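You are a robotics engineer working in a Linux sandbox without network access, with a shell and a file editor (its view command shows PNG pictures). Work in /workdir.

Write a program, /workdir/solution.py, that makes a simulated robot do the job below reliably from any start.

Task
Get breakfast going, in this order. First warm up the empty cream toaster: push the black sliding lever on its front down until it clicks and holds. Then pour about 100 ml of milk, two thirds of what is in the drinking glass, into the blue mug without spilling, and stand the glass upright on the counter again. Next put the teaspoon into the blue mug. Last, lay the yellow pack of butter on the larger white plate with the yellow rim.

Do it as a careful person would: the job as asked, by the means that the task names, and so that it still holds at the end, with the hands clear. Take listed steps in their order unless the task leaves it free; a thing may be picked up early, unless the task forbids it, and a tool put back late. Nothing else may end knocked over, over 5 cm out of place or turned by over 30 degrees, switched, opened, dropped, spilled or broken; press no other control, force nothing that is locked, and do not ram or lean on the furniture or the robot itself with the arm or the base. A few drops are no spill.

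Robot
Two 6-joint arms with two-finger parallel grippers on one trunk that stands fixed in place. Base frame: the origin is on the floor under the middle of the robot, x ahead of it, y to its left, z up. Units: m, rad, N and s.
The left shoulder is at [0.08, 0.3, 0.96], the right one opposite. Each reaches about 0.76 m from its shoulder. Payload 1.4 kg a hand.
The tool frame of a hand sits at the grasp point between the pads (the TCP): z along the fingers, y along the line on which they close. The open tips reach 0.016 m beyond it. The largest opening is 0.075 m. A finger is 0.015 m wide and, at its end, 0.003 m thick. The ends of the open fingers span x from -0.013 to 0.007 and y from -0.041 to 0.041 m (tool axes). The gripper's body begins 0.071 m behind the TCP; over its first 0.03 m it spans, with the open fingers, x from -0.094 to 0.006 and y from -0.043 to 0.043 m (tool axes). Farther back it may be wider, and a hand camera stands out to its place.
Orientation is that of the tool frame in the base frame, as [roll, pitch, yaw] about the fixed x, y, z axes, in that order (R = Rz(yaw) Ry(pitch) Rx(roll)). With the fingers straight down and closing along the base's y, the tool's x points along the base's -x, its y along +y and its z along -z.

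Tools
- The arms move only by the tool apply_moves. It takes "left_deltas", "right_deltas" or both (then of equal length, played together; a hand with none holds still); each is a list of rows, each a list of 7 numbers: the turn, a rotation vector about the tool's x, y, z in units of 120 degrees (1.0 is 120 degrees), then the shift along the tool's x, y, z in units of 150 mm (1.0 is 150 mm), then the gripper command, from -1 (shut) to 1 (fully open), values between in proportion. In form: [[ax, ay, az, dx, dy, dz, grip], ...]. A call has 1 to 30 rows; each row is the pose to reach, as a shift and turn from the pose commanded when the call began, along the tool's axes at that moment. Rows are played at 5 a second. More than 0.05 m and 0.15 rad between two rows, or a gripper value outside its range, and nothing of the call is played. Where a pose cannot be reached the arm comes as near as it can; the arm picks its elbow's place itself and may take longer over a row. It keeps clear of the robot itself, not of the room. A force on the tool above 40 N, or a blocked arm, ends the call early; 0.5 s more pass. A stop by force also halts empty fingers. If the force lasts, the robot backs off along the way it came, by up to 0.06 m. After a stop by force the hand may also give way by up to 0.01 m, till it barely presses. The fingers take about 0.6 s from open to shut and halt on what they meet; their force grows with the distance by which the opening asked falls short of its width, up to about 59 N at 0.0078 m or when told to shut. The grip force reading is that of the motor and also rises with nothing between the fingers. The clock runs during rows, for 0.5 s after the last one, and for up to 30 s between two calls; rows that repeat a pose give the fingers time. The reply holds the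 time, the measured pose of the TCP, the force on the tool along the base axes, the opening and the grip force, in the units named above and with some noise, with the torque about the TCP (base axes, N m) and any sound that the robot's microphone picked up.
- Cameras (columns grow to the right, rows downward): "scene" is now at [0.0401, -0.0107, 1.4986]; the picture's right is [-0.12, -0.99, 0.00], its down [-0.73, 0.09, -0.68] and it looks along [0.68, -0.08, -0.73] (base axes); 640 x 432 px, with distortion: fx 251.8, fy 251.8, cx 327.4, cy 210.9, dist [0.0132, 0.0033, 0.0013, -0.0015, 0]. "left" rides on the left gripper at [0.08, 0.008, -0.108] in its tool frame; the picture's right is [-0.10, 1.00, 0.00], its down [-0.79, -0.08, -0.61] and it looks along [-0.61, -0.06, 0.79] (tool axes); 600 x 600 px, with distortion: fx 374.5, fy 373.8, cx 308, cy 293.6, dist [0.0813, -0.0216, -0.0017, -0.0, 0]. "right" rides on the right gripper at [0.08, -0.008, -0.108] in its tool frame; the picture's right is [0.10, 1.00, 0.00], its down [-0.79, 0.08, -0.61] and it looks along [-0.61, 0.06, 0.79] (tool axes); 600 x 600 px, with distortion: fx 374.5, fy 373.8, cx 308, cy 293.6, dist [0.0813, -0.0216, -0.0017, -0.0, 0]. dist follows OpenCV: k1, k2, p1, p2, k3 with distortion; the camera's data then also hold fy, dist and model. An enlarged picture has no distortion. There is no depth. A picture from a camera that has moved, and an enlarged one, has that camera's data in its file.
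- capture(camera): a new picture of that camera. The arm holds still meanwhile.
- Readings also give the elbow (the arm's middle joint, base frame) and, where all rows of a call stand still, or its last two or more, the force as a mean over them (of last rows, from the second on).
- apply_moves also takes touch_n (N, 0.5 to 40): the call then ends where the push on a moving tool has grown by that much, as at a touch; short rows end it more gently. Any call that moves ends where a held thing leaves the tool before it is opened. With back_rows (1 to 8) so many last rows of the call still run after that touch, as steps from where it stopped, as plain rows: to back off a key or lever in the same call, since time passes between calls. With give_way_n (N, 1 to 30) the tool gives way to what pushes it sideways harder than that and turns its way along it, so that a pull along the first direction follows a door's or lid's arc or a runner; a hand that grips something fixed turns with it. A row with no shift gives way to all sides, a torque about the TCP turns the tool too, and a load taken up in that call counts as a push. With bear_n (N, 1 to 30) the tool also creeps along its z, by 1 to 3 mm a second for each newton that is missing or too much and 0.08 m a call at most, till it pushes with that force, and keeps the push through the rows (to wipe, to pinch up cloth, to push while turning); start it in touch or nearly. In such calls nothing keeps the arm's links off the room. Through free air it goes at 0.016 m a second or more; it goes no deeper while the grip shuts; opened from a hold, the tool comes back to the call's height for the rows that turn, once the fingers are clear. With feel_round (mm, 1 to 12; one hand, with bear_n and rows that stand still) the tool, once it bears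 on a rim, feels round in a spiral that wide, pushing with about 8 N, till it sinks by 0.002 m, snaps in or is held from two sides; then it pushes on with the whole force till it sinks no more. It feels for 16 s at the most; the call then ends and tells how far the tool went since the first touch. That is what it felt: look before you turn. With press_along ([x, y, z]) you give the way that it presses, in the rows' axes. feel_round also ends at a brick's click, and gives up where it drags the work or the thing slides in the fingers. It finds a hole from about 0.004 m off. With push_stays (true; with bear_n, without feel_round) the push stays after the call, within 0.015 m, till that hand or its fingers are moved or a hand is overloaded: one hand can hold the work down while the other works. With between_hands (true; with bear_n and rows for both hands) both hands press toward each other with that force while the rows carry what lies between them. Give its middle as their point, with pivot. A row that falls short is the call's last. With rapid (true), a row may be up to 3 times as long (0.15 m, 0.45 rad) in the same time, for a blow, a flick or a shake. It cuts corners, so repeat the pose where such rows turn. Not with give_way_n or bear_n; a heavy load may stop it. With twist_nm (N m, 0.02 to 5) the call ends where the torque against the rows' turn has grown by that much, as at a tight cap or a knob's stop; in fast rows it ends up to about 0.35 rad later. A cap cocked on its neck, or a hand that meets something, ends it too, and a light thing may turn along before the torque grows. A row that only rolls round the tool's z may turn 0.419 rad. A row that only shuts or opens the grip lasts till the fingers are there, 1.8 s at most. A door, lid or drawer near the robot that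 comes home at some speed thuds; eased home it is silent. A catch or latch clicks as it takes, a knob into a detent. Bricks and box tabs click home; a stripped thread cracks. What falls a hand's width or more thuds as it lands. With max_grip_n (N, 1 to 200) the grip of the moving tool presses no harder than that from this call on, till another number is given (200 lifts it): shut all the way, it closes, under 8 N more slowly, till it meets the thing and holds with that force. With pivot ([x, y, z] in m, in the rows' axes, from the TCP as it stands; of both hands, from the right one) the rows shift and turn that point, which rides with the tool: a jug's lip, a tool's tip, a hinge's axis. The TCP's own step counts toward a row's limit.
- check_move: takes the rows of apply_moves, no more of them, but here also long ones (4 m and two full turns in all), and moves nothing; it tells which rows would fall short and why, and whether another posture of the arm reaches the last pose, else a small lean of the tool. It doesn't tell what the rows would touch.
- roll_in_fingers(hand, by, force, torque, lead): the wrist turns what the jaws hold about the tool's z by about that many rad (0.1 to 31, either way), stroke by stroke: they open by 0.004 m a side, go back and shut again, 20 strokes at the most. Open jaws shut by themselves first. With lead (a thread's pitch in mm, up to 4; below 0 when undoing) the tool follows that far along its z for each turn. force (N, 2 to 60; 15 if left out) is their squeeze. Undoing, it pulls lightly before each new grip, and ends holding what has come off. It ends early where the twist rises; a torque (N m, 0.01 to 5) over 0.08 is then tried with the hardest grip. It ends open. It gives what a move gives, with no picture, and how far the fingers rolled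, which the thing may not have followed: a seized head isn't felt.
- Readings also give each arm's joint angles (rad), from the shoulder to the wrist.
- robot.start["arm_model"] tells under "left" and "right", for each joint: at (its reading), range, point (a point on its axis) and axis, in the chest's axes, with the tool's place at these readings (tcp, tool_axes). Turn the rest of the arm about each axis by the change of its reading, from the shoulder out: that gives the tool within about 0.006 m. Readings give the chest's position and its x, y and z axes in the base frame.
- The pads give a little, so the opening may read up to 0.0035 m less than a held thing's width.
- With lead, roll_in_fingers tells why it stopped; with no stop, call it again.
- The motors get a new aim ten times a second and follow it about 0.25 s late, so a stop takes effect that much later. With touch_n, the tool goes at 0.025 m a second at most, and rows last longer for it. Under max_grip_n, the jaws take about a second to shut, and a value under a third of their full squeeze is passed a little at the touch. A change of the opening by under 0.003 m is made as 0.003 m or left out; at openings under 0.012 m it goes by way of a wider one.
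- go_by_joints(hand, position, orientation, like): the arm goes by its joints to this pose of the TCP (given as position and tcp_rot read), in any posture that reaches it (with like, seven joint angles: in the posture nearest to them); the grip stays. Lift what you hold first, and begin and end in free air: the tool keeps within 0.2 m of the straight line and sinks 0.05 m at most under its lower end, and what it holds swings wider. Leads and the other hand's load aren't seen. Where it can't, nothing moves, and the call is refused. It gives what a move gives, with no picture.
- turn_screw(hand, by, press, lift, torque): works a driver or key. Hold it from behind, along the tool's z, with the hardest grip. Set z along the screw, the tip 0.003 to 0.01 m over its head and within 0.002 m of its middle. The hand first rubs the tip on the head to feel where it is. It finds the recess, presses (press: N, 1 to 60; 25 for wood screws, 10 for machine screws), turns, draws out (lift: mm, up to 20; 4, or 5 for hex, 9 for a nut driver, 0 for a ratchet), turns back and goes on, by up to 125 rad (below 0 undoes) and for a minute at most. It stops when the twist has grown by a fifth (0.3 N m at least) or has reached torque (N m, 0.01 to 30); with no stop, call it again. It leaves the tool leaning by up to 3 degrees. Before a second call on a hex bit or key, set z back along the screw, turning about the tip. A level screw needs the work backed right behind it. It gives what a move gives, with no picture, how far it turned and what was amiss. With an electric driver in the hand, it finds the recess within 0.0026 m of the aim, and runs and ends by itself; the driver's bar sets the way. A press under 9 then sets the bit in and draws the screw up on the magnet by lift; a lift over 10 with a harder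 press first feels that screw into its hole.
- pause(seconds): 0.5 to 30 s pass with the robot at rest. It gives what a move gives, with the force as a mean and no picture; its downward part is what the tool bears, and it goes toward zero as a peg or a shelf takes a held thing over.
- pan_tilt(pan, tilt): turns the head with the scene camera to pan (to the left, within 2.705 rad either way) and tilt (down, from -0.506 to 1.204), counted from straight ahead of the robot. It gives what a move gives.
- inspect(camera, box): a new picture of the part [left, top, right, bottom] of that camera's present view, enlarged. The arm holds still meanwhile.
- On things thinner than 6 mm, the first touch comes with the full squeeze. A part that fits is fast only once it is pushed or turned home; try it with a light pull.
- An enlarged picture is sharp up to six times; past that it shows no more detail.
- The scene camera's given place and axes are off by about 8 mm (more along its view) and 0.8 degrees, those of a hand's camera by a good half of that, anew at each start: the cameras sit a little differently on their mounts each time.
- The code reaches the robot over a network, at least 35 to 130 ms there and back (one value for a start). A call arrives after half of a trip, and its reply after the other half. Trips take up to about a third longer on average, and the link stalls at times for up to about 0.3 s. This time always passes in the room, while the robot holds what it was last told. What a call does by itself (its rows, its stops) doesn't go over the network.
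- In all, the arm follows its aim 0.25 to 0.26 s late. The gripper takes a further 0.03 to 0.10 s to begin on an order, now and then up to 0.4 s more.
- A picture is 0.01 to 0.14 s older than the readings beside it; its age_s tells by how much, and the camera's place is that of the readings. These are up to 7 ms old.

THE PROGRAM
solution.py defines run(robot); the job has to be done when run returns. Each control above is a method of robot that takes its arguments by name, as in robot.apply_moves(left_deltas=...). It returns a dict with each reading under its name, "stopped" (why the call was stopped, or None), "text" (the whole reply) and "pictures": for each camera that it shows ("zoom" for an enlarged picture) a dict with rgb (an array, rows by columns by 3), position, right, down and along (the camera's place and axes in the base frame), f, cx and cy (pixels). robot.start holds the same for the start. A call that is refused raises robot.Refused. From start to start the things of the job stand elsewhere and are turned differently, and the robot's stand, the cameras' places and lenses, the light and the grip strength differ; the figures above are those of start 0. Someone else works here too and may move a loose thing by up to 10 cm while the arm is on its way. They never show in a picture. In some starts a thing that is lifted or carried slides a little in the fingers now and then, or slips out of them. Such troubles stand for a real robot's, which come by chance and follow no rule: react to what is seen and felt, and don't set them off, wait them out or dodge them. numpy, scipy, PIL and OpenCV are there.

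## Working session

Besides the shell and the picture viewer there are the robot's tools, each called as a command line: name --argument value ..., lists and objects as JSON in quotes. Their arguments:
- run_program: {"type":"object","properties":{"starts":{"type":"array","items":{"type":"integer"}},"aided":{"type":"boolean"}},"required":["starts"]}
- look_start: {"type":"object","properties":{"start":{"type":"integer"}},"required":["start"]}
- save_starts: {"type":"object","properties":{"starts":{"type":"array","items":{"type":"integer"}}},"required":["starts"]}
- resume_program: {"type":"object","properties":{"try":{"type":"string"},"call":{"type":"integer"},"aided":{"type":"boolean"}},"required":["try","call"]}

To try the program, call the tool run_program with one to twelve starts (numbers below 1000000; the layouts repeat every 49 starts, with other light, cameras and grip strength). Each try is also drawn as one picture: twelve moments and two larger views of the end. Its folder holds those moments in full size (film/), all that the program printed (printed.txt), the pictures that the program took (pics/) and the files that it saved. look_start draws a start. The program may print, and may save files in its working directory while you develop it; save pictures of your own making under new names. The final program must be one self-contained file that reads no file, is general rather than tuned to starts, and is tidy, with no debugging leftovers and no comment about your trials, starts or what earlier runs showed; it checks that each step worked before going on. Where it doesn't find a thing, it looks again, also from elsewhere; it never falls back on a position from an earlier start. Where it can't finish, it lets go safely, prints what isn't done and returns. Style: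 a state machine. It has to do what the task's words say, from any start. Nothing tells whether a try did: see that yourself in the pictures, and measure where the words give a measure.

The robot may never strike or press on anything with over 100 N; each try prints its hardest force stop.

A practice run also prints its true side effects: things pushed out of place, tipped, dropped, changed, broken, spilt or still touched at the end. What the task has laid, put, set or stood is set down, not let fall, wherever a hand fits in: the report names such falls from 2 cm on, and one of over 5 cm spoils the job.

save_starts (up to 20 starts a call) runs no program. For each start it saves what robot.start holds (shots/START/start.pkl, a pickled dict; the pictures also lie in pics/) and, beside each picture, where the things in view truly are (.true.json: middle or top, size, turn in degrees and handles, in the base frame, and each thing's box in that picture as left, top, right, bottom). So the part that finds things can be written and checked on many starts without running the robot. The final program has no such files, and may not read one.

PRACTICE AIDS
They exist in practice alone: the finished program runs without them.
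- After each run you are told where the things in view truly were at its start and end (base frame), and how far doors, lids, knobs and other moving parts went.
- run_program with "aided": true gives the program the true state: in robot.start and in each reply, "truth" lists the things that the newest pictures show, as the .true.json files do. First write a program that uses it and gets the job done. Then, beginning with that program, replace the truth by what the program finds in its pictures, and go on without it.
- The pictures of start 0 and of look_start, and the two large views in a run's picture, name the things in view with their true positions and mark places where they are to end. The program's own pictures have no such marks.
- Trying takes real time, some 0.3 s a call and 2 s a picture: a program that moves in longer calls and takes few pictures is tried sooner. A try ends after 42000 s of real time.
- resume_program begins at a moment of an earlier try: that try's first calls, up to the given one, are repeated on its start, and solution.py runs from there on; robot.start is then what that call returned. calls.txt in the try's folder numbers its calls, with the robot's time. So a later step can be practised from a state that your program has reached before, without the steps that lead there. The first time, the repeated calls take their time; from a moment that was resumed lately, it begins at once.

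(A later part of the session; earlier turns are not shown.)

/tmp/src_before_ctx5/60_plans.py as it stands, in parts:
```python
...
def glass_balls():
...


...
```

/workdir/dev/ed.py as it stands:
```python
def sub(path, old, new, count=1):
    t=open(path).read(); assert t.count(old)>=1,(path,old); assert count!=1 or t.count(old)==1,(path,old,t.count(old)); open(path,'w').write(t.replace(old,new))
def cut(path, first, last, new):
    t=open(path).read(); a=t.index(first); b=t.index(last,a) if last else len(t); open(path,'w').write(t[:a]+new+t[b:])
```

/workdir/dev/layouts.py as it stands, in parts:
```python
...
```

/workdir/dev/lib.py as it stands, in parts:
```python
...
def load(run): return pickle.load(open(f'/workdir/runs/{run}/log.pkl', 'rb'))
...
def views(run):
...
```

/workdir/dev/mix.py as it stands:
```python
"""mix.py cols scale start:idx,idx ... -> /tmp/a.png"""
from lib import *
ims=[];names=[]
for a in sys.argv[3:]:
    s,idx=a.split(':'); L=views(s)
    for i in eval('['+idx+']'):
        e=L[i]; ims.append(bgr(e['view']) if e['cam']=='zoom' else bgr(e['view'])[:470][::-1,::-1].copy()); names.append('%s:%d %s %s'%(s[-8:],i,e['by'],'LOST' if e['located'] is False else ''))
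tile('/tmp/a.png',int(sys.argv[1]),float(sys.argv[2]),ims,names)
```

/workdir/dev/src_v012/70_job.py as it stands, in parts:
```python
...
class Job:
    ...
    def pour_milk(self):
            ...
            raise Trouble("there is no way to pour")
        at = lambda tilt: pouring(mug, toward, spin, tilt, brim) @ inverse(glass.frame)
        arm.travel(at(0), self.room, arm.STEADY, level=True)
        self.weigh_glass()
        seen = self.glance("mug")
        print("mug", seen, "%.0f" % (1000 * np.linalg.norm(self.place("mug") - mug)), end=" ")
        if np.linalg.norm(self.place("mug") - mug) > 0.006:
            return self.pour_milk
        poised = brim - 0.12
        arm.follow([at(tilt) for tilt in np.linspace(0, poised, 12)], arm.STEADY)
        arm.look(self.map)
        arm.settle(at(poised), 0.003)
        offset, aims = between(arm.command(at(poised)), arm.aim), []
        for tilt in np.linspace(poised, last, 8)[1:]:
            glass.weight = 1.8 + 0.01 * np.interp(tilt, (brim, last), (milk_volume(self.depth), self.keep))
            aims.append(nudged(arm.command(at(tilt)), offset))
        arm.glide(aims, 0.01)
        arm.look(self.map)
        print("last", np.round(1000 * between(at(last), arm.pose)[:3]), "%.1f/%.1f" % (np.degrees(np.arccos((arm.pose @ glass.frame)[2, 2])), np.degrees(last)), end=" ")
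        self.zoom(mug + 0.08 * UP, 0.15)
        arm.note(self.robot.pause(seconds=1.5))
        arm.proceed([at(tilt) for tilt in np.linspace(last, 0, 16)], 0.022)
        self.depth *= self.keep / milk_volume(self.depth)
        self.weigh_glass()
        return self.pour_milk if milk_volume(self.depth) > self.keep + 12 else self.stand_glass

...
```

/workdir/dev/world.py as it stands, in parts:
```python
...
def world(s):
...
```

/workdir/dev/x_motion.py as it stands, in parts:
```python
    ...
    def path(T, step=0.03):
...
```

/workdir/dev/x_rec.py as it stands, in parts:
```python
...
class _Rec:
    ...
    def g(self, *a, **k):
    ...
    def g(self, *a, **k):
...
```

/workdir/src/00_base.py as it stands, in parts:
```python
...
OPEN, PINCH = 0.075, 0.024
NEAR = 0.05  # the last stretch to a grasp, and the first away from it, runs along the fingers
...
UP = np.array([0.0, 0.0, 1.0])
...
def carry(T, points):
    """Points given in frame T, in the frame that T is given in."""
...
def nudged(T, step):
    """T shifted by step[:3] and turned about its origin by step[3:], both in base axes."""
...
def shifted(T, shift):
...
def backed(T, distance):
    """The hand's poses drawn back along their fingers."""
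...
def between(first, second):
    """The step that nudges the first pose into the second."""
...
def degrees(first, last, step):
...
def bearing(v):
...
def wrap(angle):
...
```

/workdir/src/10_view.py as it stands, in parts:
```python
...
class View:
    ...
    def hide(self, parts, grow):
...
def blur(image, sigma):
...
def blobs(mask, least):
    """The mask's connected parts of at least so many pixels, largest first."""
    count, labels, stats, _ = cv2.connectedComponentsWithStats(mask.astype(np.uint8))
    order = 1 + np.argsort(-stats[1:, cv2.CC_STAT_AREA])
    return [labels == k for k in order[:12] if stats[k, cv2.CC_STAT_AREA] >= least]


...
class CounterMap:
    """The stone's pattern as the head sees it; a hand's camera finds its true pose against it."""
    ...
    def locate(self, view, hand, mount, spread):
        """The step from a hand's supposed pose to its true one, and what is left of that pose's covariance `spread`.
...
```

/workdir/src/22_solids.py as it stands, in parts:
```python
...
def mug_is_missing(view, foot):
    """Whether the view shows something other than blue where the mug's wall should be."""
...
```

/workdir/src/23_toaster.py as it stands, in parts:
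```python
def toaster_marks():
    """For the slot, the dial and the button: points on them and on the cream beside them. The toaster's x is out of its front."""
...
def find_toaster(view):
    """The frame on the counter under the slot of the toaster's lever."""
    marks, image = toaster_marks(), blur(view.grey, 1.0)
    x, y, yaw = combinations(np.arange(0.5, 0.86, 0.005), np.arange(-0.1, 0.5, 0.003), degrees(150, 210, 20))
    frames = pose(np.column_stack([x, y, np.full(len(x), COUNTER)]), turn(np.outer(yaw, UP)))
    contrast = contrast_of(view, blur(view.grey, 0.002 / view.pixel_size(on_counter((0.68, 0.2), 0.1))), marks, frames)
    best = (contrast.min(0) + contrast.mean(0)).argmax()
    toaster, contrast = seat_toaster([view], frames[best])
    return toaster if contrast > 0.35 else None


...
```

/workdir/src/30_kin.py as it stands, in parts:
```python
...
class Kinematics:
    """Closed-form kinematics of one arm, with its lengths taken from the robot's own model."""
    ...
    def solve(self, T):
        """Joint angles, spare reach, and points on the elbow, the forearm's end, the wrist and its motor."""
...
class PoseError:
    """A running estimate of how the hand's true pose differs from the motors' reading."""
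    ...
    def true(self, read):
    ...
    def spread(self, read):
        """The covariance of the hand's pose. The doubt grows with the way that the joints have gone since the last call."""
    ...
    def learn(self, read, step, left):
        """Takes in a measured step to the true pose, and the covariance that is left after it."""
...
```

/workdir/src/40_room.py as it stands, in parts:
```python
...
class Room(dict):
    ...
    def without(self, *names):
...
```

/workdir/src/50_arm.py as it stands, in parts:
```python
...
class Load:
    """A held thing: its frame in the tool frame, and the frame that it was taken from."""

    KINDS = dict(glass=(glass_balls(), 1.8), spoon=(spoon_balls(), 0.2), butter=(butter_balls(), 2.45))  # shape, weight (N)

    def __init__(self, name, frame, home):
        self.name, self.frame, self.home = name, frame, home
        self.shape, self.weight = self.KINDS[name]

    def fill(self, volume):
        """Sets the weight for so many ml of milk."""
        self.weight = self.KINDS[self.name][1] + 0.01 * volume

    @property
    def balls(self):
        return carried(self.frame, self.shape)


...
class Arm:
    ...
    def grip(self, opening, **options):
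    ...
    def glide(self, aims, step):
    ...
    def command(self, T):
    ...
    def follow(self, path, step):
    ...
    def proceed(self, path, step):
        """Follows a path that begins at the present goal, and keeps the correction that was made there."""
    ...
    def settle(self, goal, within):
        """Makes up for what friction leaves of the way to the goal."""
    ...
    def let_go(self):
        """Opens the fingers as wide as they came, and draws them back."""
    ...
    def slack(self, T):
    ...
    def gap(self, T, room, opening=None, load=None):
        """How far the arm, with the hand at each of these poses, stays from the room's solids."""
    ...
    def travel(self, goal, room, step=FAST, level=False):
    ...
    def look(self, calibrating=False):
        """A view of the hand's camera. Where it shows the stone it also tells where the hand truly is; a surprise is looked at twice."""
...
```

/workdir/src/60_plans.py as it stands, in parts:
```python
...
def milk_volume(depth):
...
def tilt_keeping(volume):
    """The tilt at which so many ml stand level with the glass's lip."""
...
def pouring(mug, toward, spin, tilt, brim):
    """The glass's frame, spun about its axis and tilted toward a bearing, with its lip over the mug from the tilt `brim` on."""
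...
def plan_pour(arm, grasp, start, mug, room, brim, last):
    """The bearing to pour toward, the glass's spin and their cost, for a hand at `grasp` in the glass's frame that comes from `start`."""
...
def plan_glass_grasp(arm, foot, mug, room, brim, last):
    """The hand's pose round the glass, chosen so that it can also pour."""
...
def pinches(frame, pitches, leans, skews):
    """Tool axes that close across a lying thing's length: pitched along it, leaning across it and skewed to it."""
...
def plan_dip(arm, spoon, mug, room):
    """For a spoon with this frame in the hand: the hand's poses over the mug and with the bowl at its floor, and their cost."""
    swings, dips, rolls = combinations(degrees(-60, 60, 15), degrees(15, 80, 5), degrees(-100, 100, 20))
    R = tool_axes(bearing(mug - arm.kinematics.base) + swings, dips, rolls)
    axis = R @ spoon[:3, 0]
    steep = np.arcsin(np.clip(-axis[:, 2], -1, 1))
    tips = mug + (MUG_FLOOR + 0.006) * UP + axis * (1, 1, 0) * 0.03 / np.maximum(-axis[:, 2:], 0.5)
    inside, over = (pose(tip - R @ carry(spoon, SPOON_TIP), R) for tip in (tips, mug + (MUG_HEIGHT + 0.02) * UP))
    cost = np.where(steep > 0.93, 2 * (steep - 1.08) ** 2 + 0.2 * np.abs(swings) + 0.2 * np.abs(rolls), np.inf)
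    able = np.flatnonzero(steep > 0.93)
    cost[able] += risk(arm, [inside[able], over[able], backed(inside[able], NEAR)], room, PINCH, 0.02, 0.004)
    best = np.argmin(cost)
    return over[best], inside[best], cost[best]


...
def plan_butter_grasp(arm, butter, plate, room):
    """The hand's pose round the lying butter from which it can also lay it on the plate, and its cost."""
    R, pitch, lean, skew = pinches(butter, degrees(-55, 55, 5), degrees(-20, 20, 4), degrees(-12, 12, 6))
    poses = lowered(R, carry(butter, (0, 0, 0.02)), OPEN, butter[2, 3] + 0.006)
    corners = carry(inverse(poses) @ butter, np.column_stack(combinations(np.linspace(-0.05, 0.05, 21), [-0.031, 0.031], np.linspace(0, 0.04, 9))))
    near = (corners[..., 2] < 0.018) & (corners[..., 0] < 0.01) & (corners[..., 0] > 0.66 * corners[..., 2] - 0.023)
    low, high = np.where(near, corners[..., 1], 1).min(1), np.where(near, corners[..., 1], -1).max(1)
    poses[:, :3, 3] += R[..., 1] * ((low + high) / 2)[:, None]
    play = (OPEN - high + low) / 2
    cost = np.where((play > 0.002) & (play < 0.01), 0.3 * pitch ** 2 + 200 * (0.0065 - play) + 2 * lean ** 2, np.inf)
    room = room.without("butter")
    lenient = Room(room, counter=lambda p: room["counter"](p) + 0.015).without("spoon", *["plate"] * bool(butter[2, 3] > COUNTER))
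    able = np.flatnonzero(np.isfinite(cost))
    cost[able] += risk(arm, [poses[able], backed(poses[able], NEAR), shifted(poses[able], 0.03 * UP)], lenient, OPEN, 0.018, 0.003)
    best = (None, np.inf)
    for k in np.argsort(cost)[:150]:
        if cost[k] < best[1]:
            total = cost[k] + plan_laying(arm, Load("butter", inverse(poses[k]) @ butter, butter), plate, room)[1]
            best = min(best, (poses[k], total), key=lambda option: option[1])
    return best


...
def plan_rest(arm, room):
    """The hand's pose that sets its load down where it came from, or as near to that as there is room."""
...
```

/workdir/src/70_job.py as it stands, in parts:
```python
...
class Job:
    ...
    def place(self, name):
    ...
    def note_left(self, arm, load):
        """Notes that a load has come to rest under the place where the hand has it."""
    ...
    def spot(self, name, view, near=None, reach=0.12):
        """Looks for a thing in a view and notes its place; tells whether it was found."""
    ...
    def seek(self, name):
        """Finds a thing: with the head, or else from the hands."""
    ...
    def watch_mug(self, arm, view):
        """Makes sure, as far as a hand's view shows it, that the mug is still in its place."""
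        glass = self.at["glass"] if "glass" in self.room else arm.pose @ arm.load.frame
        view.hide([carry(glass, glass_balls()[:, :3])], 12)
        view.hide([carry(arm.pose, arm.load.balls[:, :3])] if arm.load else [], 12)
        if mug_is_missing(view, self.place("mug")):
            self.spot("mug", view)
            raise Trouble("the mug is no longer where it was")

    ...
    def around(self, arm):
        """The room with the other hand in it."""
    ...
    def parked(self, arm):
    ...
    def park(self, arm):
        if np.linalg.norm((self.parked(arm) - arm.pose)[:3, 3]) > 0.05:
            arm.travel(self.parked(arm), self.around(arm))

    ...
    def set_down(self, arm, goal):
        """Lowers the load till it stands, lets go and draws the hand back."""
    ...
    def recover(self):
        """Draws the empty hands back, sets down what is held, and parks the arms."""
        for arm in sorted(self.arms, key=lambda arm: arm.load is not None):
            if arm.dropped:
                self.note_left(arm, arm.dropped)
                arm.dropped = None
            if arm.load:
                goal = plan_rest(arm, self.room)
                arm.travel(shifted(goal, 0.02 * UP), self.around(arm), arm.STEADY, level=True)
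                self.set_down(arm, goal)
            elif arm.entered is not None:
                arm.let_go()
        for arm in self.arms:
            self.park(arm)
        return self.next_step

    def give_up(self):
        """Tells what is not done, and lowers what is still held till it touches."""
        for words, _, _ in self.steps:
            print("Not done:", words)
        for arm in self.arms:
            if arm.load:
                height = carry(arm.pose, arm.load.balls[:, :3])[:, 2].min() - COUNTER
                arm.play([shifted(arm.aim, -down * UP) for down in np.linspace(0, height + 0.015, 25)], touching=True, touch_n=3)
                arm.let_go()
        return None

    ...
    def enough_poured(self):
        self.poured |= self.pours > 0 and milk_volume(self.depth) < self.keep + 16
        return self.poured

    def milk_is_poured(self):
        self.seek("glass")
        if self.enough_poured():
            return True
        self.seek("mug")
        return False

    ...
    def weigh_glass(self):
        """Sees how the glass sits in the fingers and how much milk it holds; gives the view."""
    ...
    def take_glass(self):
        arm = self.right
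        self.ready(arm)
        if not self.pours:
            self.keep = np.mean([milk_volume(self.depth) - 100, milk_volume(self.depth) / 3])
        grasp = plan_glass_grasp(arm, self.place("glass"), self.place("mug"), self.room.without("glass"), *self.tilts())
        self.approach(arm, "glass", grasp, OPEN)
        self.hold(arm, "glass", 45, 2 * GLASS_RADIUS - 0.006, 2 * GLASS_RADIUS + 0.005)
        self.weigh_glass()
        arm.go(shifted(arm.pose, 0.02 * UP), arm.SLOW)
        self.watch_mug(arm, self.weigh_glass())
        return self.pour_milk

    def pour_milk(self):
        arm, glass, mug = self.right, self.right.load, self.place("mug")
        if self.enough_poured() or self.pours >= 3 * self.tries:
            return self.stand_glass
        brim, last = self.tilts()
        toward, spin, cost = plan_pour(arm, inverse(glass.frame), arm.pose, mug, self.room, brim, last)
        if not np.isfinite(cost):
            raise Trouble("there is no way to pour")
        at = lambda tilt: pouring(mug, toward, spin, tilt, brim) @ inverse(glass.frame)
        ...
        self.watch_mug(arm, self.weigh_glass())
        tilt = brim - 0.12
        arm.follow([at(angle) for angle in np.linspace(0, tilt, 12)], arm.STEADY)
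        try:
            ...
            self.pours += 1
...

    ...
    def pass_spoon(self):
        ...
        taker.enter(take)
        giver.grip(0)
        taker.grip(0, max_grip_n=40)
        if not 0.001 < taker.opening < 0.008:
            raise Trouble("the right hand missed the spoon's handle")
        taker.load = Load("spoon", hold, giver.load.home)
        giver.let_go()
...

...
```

```bash
cd /workdir; python3 - <<'EOF'
import sys; sys.path.insert(0,'dev')
from ed import *
p='src/70_job.py'
cut(p,'''        glass = self.at["glass"] if "glass" in self.room''','''            self.spot("mug", view)''','''        view.hide([carry(self.at["glass"], glass_balls()[:, :3])] if "glass" in self.room else [], 12)
        view.hide([carry(arm.pose, arm.load.balls[:, :3])] if arm.load else [], 12)
        if self.troubles < 3 and mug_is_missing(view, self.place("mug")):
''')
sub(p,'''        if np.linalg.norm((self.parked(arm) - arm.pose)[:3, 3]) > 0.05:''','''        if not arm.load and np.linalg.norm((self.parked(arm) - arm.pose)[:3, 3]) > 0.05:''')
cut(p,'''        """Draws the empty hands back''','    def give_up','''        """Draws the empty hands back, puts back what was picked up, and parks the arms. A spoon that was handed over stays in the hand."""
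        for arm in sorted(self.arms, key=lambda arm: arm.load is not None):
            if arm.dropped:
                self.note_left(arm, arm.dropped)
                arm.dropped = None
            if arm.load and arm.load.home is not None:
                goal = plan_rest(arm, self.room)
                arm.travel(shifted(goal, 0.02 * UP), self.around(arm), arm.STEADY, level=True)
                self.set_down(arm, goal)
            elif not arm.load and arm.entered is not None:
                arm.let_go()
        for arm in self.arms:
            self.park(arm)
        if self.right.load:
            self.seek("mug")
            return self.put_spoon
        return self.next_step

''')
sub(p,'self.keep + 16','self.keep + 8 + 8 * self.pours')
sub(p,'if self.enough_poured() or self.pours >= 3 * self.tries:','if self.enough_poured():')
cut(p,'''        tilt = brim - 0.12''','''        self.weigh_glass()
        return self.pour_milk''','''        poised = brim - 0.12
        arm.follow([at(tilt) for tilt in np.linspace(0, poised, 12)], arm.STEADY)
        try:
            self.watch_mug(arm, arm.look())
            arm.settle(at(poised), 0.003)
            offset, aims = between(arm.command(at(poised)), arm.aim), []
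            for tilt in np.linspace(poised, last, 8)[1:]:
                glass.fill(np.interp(tilt, (brim, last), (milk_volume(self.depth), self.keep)))
                aims.append(nudged(arm.command(at(tilt)), offset))
            self.pours += 1
            arm.glide(aims, 0.01)
            self.robot.pause(seconds=1.0)
            self.depth *= self.keep / milk_volume(self.depth)
        finally:
            reached = np.arccos((arm.pose @ glass.frame)[2, 2])
            arm.proceed([at(tilt) for tilt in np.linspace(reached, 0, 16)], 0.022)
''')
sub(p,'''        giver.grip(0)
''','')
sub(p,'Load("spoon", hold, giver.load.home)','Load("spoon", hold, None)')
sub('src/50_arm.py','and the frame that it was taken from."""','and the frame that it was picked up from, if it was."""')
sub('src/60_plans.py','backed(inside[able], NEAR)], room, PINCH,','backed(inside[able], NEAR)], room, 2 * PINCH,')
sub('src/60_plans.py','R, pitch, lean, skew = pinches(butter','R, pitch, lean, _ = pinches(butter')
sub('src/00_base.py','count, labels, stats, _ =','_, labels, stats, _ =')
sub('src/23_toaster.py','marks, image = toaster_marks(), blur(view.grey, 1.0)\n','marks = toaster_marks()\n')
EOF
python3 dev/undefined.py; python3 dev/build.py dev/x_rec.py
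cat > /tmp/t42.py <<'EOF'
import sys; sys.path.insert(0,'/workdir/dev')
from lib import *
# the new localiser on recorded views
for s in sys.argv[1:]:
    L=views(s); M=CounterMap([e['view'] for e in L[:4]]); st=pickle.load(open(f'/workdir/shots/{int(s)%49}/start.pkl','rb'))
    E={c:PoseError(Kinematics(st['arm_model'][c],np.array(st['chest position']))) for c in('left','right')}; o=[]; t0=time.time(); n=0
    for i,e in enumerate(L):
        if e['cam']=='zoom': continue
        er=E[e['cam']]; S=er.spread(e['read']); T0=e['view'].T; f=M.locate(e['view'],er.true(e['read']),e['mount'],S); n+=1
        if f: er.learn(e['read'],*f)
        d=1000*np.linalg.norm((er.true(e['read'])-e['pose'])[:3,3])
        o.append('%d%s:%s/%.0f'%(i,'' if e['located'] else '!','%.0f'%(f[0]@np.linalg.solve(S,f[0])) if f else '-',d))
    print(s,*o,'%.2fs each'%((time.time()-t0)/n))
EOF
python3 /tmp/t42.py 0 6 10
```

```text
undefined []
unused []
attrs? {'items'}
  blobs {'count'}
  find_toaster {'image'}
1938 lines, longest 157
2002 lines
0 6:6/1 7:6/0 8:1/0 11:18/10 13:139/3 14:12/1 15:5/0 16:3/0 17:0/0 18:9/0 20:5/0 22:2/0 23:2/0 25:2/0 26:1/0 27:1/0 28:5/0 32:6/1 33:2/1 34:11/0 35:0/0 36:8/0 37:7/0 39:4/0 40:0/0 42:1/0 43:1/0 44:0/0 45:11/0 48:3/0 50:1/0 52:0/0 56:2/0 57:4/0 58:1/0 59:1/0 60:8/0 62:12/0 63:1/1 64!:-/1 0.33s each
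6 6:2/1 7:18/0 8:1/0 11:11/0 13:8/1 14:1/0 15:2/0 16:1/1 17:0/1 18:8/1 20:2/0 22:6/0 23:1/0 25:2/0 26:2/0 27:0/0 28:2/0 32:7/0 33:0/0 34:10/0 35:2/0 36:3/0 37:6/1 39:4/0 40:6/2 42:1/0 43:4/2 44:1/0 45:8/1 48:31/1 50:85/1 52:3/0 0.35s each
10 6:1/10 7:41/1 8!:-/1 11:4/0 13:7/0 14:1/0 15:0/0 16:1/0 17:0/0 18:12/0 20:1/0 22:2/0 23:1/0 25:1/0 26:0/0 28:8/0 30:2/0 31:0/0 33:1/0 34:1/0 35:1/0 36:11/0 40:7/0 41:11/0 42:1/0 43:0/0 44:3/0 45:36/2 47:6/1 48!:-/1 50!:-/2 51!:2/1 52!:1/1 53:305/1 56:5/0 58:1/0 60:1/0 64:18/0 65:10/0 66:1/0 67:0/0 68:3/0 70:61/1 71!:-/1 72!:-/1 0.40s eachTraceback (most recent call last):
  File "<stdin>", line 54, in <module>
  File "/workdir/dev/ed.py", line 2, in sub
    t=open(path).read(); assert t.count(old)>=1,(path,old); assert count!=1 or t.count(old)==1,(path,old,t.count(old)); open(path,'w').write(t.replace(old,new))
                                ^^^^^^^^^^^^^^^
AssertionError: ('src/00_base.py', 'count, labels, stats, _ =')
```

```bash
cd /workdir; python3 - <<'EOF'
import sys; sys.path.insert(0,'dev')
from ed import *
sub('src/10_view.py','count, labels, stats, _ =','_, labels, stats, _ =')
sub('src/23_toaster.py','marks, image = toaster_marks(), blur(view.grey, 1.0)\n','marks = toaster_marks()\n')
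EOF
python3 dev/undefined.py; python3 dev/build.py dev/x_rec.py; python3 dev/see.py 10 4 0.55 "[7,8,47,48,50,53,70,71]"
```

```text
undefined []
unused []
attrs? {'items'}
1938 lines, longest 157
2002 lines
75 views
```

View /tmp/a.png

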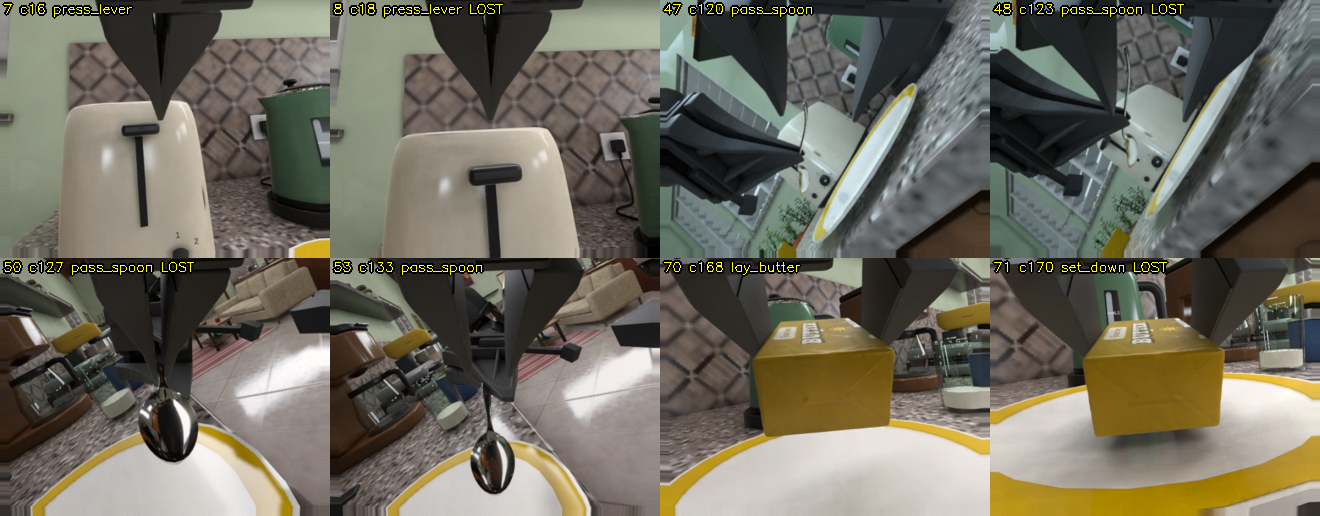

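run_program --starts '[24,19]' --aided true

```text
start 24: the program ran to its end; ended at 310 s after 181 calls; force stops 0; side effects: none; picture: runs/013_start24/film.png
truly, at the start (base frame, m): toaster lever middle [0.811, 0.248, 1.016], slid to -0.0 (shut 0.0, open 0.076); drinking glass middle [0.543, -0.25, 0.945], turned 103.0 degrees; enamel mug middle [0.662, -0.239, 0.93], turned 178.0 degrees; teaspoon middle [0.553, 0.242, 0.897], turned 72.0 degrees; butter pack middle [0.644, 0.349, 0.91], turned -92.0 degrees; plate middle [0.63, 0.03, 0.899], turned 0.0 degrees; toaster browning dial middle [0.705, 0.207, 0.928], turned to 100.0 degrees (shut 0.0, open 250.0); enamel mug middle [0.593, -0.574, 0.93], turned 160.0 degrees; tea drawer middle [0.731, -0.385, 0.724], slid to 0.0 (shut 0.0, open 0.359); cutlery drawer middle [0.731, 0.158, 0.724], slid to 0.0 (shut 0.0, open 0.359); kettle switch middle [0.757, -0.113, 0.928], turned to 0.0 degrees (shut 0.0, open 14.0); coffee jug middle [0.792, -0.447, 0.996], turned 176.0 degrees
truly, at the end (base frame, m): toaster lever middle [0.811, 0.248, 1.016], slid to -0.0 (shut 0.0, open 0.076); drinking glass middle [0.541, -0.248, 0.945], turned 103.0 degrees; enamel mug middle [0.662, -0.239, 0.93], turned 178.0 degrees; teaspoon middle [0.553, 0.242, 0.897], turned 72.0 degrees; butter pack middle [0.644, 0.349, 0.91], turned -92.0 degrees; plate middle [0.63, 0.03, 0.899], turned 0.0 degrees; enamel mug middle [0.593, -0.574, 0.93], turned 160.0 degrees
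truly, parts that move: toaster lever slides from 0 (shut) to 76 (open) mm: -0 at the start, -0 to 75.8 on the way, -0 at the end; toaster browning dial turns from 0 (shut) to 250 (open) degrees: 100 at the start, 100 to 100 on the way, 100 at the end; tea drawer slides from 0 (shut) to 359 (open) mm: 0 at the start, 0 to 0 on the way, 0 at the end; cutlery drawer slides from 0 (shut) to 359 (open) mm: 0 at the start, 0 to 0 on the way, 0 at the end; kettle switch turns from 0 (shut) to 14 (open) degrees: 0 at the start, 0 to 0 on the way, 0 at the end; toaster cancel button slides from 0 (shut) to 2 (open) mm: -0 at the start, -0 to -0 on the way, -0 at the end; kettle lid turns from 0 (shut) to 82 (open) degrees: -0 at the start, -0 to -0 on the way, -0 at the end; coffee machine switch turns from -7 (shut) to 7 (open) degrees: -7 at the start, -7 to -7 on the way, -7 at the end
glass 68.4 pour_milk: there is no way to pour
glass 68.8 pour_milk: there is no way to pour
[85 heard: pop] glass 68.4 pour_milk: there is no way to pour
glass 68.4 pour_milk: there is no way to pour
glass 68.4 pour_milk: there is no way to pour
glass 68.4 pour_milk: there is no way to pour
Not done: pour the milk and stand the glass on the counter
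Not done: put the teaspoon into the mug
Not done: lay the butter on the plate
lost 1/52

start 19: the program ran to its end; ended at 75 s after 52 calls; force stops 0; side effects: none; picture: runs/013_start19/film.png
truly, at the start (base frame, m): toaster lever middle [0.811, 0.198, 1.016], slid to -0.0 (shut 0.0, open 0.076); drinking glass middle [0.639, -0.21, 0.945], turned 101.0 degrees; enamel mug middle [0.611, -0.418, 0.93], turned -83.0 degrees; breakfast counter top [0.82, -1.25, 0.89], turned -90.0 degrees; teaspoon middle [0.588, 0.215, 0.897], turned -6.0 degrees; butter pack middle [0.628, 0.332, 0.91], turned 158.0 degrees; plate middle [0.63, -0.02, 0.899], turned 0.0 degrees; toaster browning dial middle [0.705, 0.157, 0.928], turned to 100.0 degrees (shut 0.0, open 250.0); kettle switch middle [0.757, -0.163, 0.928], turned to 0.0 degrees (shut 0.0, open 14.0); enamel mug middle [0.593, -0.624, 0.93], turned 160.0 degrees; tea drawer middle [0.731, -0.435, 0.724], slid to 0.0 (shut 0.0, open 0.359); cutlery drawer middle [0.731, 0.108, 0.724], slid to 0.0 (shut 0.0, open 0.359)
truly, at the end (base frame, m): toaster lever middle [0.811, 0.198, 0.941], slid to 0.0754 (shut 0.0, open 0.076); drinking glass middle [0.639, -0.21, 0.945], turned 101.0 degrees; enamel mug middle [0.611, -0.418, 0.93], turned -83.0 degrees; breakfast counter top [0.82, -1.25, 0.89], turned -90.0 degrees; teaspoon middle [0.588, 0.215, 0.897], turned -6.0 degrees; butter pack middle [0.628, 0.332, 0.91], turned 158.0 degrees; plate middle [0.63, -0.02, 0.899], turned 0.0 degrees; enamel mug middle [0.593, -0.624, 0.93], turned 160.0 degrees
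truly, parts that move: toaster lever slides from 0 (shut) to 76 (open) mm: -0 at the start, -0 to 76 on the way, 75.4 at the end; toaster browning dial turns from 0 (shut) to 250 (open) degrees: 100 at the start, 100 to 100 on the way, 100 at the end; kettle switch turns from 0 (shut) to 14 (open) degrees: 0 at the start, 0 to 0 on the way, 0 at the end; tea drawer slides from 0 (shut) to 359 (open) mm: 0 at the start, 0 to 0 on the way, 0 at the end; cutlery drawer slides from 0 (shut) to 359 (open) mm: 0 at the start, 0 to 0 on the way, 0 at the end; toaster cancel button slides from 0 (shut) to 2 (open) mm: -0 at the start, -0 to -0 on the way, -0 at the end; kettle lid turns from 0 (shut) to 82 (open) degrees: -0 at the start, -0 to -0 on the way, -0 at the end
take_glass: there is no way to take the glass and pour
take_glass: there is no way to take the glass and pour
take_glass: there is no way to take the glass and pour
take_glass: there is no way to take the glass and pour
take_glass: there is no way to take the glass and pour
take_glass: there is no way to take the glass and pour
Not done: pour the milk and stand the glass on the counter
Not done: put the teaspoon into the mug
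Not done: lay the butter on the plate
lost 1/4
```

```bash
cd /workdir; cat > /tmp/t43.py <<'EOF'
import sys; sys.path.insert(0,'/workdir/dev')
from world import *
vol=151; brim,last=tilt_keeping(vol),tilt_keeping(50.5)+0.052
for s in eval(sys.argv[1]):
    w=world(s); t0=time.time(); o=[]
    for dx in (0,-0.012):
      w.right.error.state[12]=dx
      try:
        room=w.room.without('glass'); G=plan_glass_grasp(w.right,w.glass,w.mug,room,brim,last); g=shifted(G,-w.glass)
        tw,sp,c=plan_pour(w.right,g,w.mug,room,brim,last)
        P=[pouring(w.mug,tw,sp,t,brim)@g for t in (0,brim,last+0.05)]
        o.append('| az %.0f dip %.0f h %.0f sl %.0f to %.0f aside %.0f c %.2f sl %s gap %.0f'%(np.degrees(bearing(G[:3,2])),np.degrees(np.arcsin(-G[2,2])),1000*g[2,3],1000*w.right.slack(G),np.degrees(tw),np.degrees(wrap(sp+bearing(g[:3,2]))),c,np.int32(1000*w.right.slack(np.array(P))),1000*w.right.gap(np.array(P),room,0.068).min()))
      except Trouble as e: o.append('| none')
    print(s,*o,flush=True)
EOF
(OMP_NUM_THREADS=1 timeout 570 python3 /tmp/t43.py 'range(20)' > /tmp/o1 2>&1 & OMP_NUM_THREADS=1 timeout 570 python3 /tmp/t43.py 'range(20,40)' > /tmp/o2 2>&1; wait); cat /tmp/o1 /tmp/o2; python3 dev/mix.py 3 0.7 24:1,2,13 19:1,2,11
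```

```text
Traceback (most recent call last):
  File "/tmp/t43.py", line 10, in <module>
    tw,sp,c=plan_pour(w.right,g,w.mug,room,brim,last)
            ~~~~~~~~~^^^^^^^^^^^^^^^^^^^^^^^^^^^^^^^^
TypeError: plan_pour() missing 1 required positional argument: 'last'
Traceback (most recent call last):
  File "/tmp/t43.py", line 10, in <module>
    tw,sp,c=plan_pour(w.right,g,w.mug,room,brim,last)
            ~~~~~~~~~^^^^^^^^^^^^^^^^^^^^^^^^^^^^^^^^
TypeError: plan_pour() missing 1 required positional argument: 'last'
```

```bash
cd /workdir; sed -i 's/plan_pour(w.right,g,w.mug/plan_pour(w.right,g,G,w.mug/' /tmp/t43.py; (OMP_NUM_THREADS=1 timeout 570 python3 /tmp/t43.py 'range(20)' > /tmp/o1 2>&1 & OMP_NUM_THREADS=1 timeout 570 python3 /tmp/t43.py 'range(20,40)' > /tmp/o2 2>&1; wait); cat /tmp/o1 /tmp/o2
```

```text
0 | az 10 dip 28 h 68 sl 114 to -80 aside 30 c 0.25 sl [56 37 23] gap 17 | az 10 dip 28 h 68 sl 120 to -90 aside 30 c 0.26 sl [23 23 26] gap 17
1 | az 6 dip 34 h 56 sl 109 to -100 aside 30 c 0.31 sl [30 29 31] gap 17 | az 6 dip 28 h 68 sl 105 to -100 aside 30 c 0.32 sl [25 23 24] gap 17
2 | az 12 dip 28 h 68 sl 98 to -70 aside 30 c 0.29 sl [73 54 24] gap 17 | az 12 dip 34 h 56 sl 113 to -80 aside 30 c 0.29 sl [69 52 32] gap 17
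3 | az 10 dip 28 h 68 sl 125 to -80 aside 30 c 0.32 sl [65 53 28] gap 17 | az 10 dip 28 h 68 sl 131 to -80 aside 30 c 0.32 sl [65 51 25] gap 17
4 | az 5 dip 28 h 68 sl 76 to 70 aside -30 c 0.37 sl [50 24 17] gap 17 | az 5 dip 28 h 68 sl 80 to 60 aside -40 c 0.47 sl [78 43 22] gap 12
5 | az 5 dip 34 h 56 sl 112 to -90 aside 30 c 0.24 sl [49 32 28] gap 17 | az 5 dip 28 h 68 sl 108 to -90 aside 30 c 0.26 sl [47 26 21] gap 17
6 | az 3 dip 28 h 68 sl 102 to -90 aside 30 c 0.24 sl [51 40 33] gap 17 | az 3 dip 28 h 68 sl 108 to -90 aside 30 c 0.24 sl [52 30 24] gap 17
7 | az 5 dip 28 h 68 sl 99 to 70 aside -60 c 0.71 sl [88 30 20] gap 6 | az 5 dip 28 h 68 sl 105 to 70 aside -60 c 0.88 sl [77 19  9] gap 6
8 | az -1 dip 34 h 56 sl 86 to -100 aside 30 c 0.29 sl [45 30 27] gap 17 | az -1 dip 28 h 68 sl 83 to -100 aside 30 c 0.31 sl [42 24 21] gap 17
9 | az 6 dip 28 h 68 sl 100 to -100 aside 30 c 0.39 sl [53 26 17] gap 17 | az 6 dip 28 h 68 sl 105 to -90 aside 40 c 0.49 sl [79 45 23] gap 12
10 | az -4 dip 28 h 68 sl 129 to -100 aside 40 c 0.42 sl [57 32 30] gap 12 | az -4 dip 28 h 68 sl 132 to -100 aside 40 c 0.43 sl [46 23 21] gap 12
11 | az -1 dip 28 h 68 sl 94 to 50 aside -30 c 0.31 sl [63 50 28] gap 17 | az -1 dip 28 h 68 sl 99 to 50 aside -30 c 0.31 sl [64 48 23] gap 17
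12 | az 11 dip 28 h 68 sl 120 to -90 aside 30 c 0.30 sl [18 21 25] gap 17 | az 11 dip 28 h 68 sl 126 to -80 aside 40 c 0.41 sl [69 45 34] gap 12
13 | az -16 dip 40 h 68 sl 59 to -60 aside 30 c 0.24 sl [73 40 23] gap 17 | az -11 dip 34 h 68 sl 78 to -60 aside 30 c 0.25 sl [66 46 30] gap 17
14 | az 5 dip 28 h 68 sl 114 to -80 aside 30 c 0.23 sl [48 35 33] gap 17 | az 5 dip 28 h 68 sl 120 to -80 aside 30 c 0.23 sl [40 25 23] gap 17
15 | az 5 dip 28 h 68 sl 85 to -90 aside 40 c 0.48 sl [75 44 27] gap 12 | az 5 dip 28 h 68 sl 89 to -100 aside 40 c 0.50 sl [57 35 34] gap 12
16 | az 11 dip 28 h 68 sl 98 to -70 aside 60 c 0.95 sl [85 31 22] gap 6 | az 11 dip 28 h 68 sl 103 to -80 aside 60 c 1.02 sl [47 27 31] gap 6
17 | az 18 dip 28 h 68 sl 79 to -90 aside 30 c 0.41 sl [54 28 18] gap 17 | az 18 dip 28 h 68 sl 83 to -80 aside 40 c 0.52 sl [80 46 22] gap 12
18 | az -10 dip 40 h 68 sl 71 to -60 aside 30 c 0.25 sl [76 41 23] gap 17 | az -10 dip 40 h 68 sl 61 to -70 aside 30 c 0.26 sl [50 45 41] gap 17
19 | az 9 dip 28 h 68 sl 115 to -90 aside 40 c 0.47 sl [66 31 25] gap 12 | az 9 dip 28 h 68 sl 104 to -90 aside 40 c 0.53 sl [58 21 15] gap 12
20 | az 0 dip 34 h 56 sl 132 to -90 aside 30 c 0.27 sl [45 55 58] gap 17 | az 0 dip 34 h 56 sl 121 to -90 aside 30 c 0.27 sl [44 53 56] gap 17
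21 | az 10 dip 28 h 68 sl 132 to -90 aside 40 c 0.50 sl [72 41 26] gap 12 | az 10 dip 28 h 68 sl 126 to -100 aside 40 c 0.52 sl [45 31 33] gap 12
22 | az 6 dip 34 h 56 sl 98 to -80 aside 30 c 0.23 sl [69 50 31] gap 17 | az 6 dip 34 h 56 sl 103 to -80 aside 30 c 0.23 sl [69 48 28] gap 17
23 | az 12 dip 34 h 56 sl 86 to -80 aside 30 c 0.30 sl [73 51 26] gap 17 | az 12 dip 34 h 56 sl 90 to -80 aside 30 c 0.30 sl [74 49 24] gap 17
24 | az 6 dip 28 h 68 sl 96 to -80 aside 60 c 0.72 sl [38 29 36] gap 6 | az 6 dip 28 h 68 sl 102 to -80 aside 60 c 0.76 sl [28 18 25] gap 6
25 | az 16 dip 34 h 56 sl 134 to -90 aside 30 c 0.34 sl [63 39 31] gap 17 | az 16 dip 28 h 68 sl 129 to -90 aside 30 c 0.35 sl [53 34 25] gap 17
26 | az 10 dip 34 h 56 sl 130 to -80 aside 30 c 0.29 sl [69 49 30] gap 17 | az 10 dip 34 h 56 sl 119 to -80 aside 30 c 0.29 sl [69 47 27] gap 17
27 | az 17 dip 34 h 56 sl 121 to -80 aside 30 c 0.33 sl [69 49 30] gap 17 | az 17 dip 34 h 56 sl 127 to -80 aside 30 c 0.33 sl [70 47 27] gap 17
28 | az 12 dip 28 h 68 sl 98 to -70 aside 30 c 0.26 sl [67 54 28] gap 17 | az 12 dip 28 h 68 sl 103 to -70 aside 30 c 0.26 sl [68 52 25] gap 17
29 | az 16 dip 28 h 68 sl 116 to -70 aside 30 c 0.31 sl [70 52 23] gap 17 | az 16 dip 34 h 56 sl 132 to -80 aside 30 c 0.31 sl [67 48 31] gap 17
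30 | az 16 dip 34 h 56 sl 116 to 70 aside -30 c 0.33 sl [66 37 23] gap 17 | az 16 dip 34 h 56 sl 121 to 80 aside -30 c 0.35 sl [27 26 28] gap 17
31 | az 9 dip 34 h 56 sl 102 to 50 aside -30 c 0.35 sl [76 50 23] gap 17 | az 9 dip 28 h 68 sl 109 to 50 aside -30 c 0.35 sl [68 55 27] gap 17
32 | az 10 dip 28 h 68 sl 110 to 80 aside -30 c 0.42 sl [16 16 19] gap 17 | az 10 dip 28 h 68 sl 116 to 70 aside -40 c 0.49 sl [70 39 27] gap 12
33 | az 8 dip 34 h 56 sl 93 to -80 aside 30 c 0.24 sl [66 37 23] gap 17 | az 8 dip 34 h 56 sl 98 to -90 aside 30 c 0.26 sl [25 26 28] gap 17
34 | az 10 dip 34 h 56 sl 127 to 60 aside -30 c 0.35 sl [65 42 28] gap 17 | az 10 dip 28 h 68 sl 122 to 60 aside -30 c 0.37 sl [57 38 22] gap 17
35 | az -9 dip 28 h 68 sl 98 to -70 aside 30 c 0.20 sl [69 53 25] gap 17 | az -9 dip 28 h 68 sl 103 to -70 aside 30 c 0.21 sl [69 51 21] gap 17
36 | az 15 dip 28 h 68 sl 124 to 60 aside -30 c 0.33 sl [67 55 29] gap 17 | az 15 dip 28 h 68 sl 130 to 60 aside -30 c 0.33 sl [68 53 26] gap 17
37 | az 3 dip 28 h 68 sl 126 to -70 aside 30 c 0.26 sl [61 54 33] gap 17 | az 3 dip 28 h 68 sl 132 to -70 aside 30 c 0.26 sl [62 51 30] gap 17
38 | az 11 dip 34 h 56 sl 132 to -90 aside 30 c 0.35 sl [68 46 29] gap 17 | az 11 dip 34 h 56 sl 126 to -90 aside 30 c 0.35 sl [68 44 26] gap 17
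39 | az 11 dip 28 h 68 sl 73 to -100 aside 30 c 0.38 sl [39 26 24] gap 17 | az 11 dip 28 h 68 sl 77 to -100 aside 30 c 0.46 sl [29 16 15] gap 17
```

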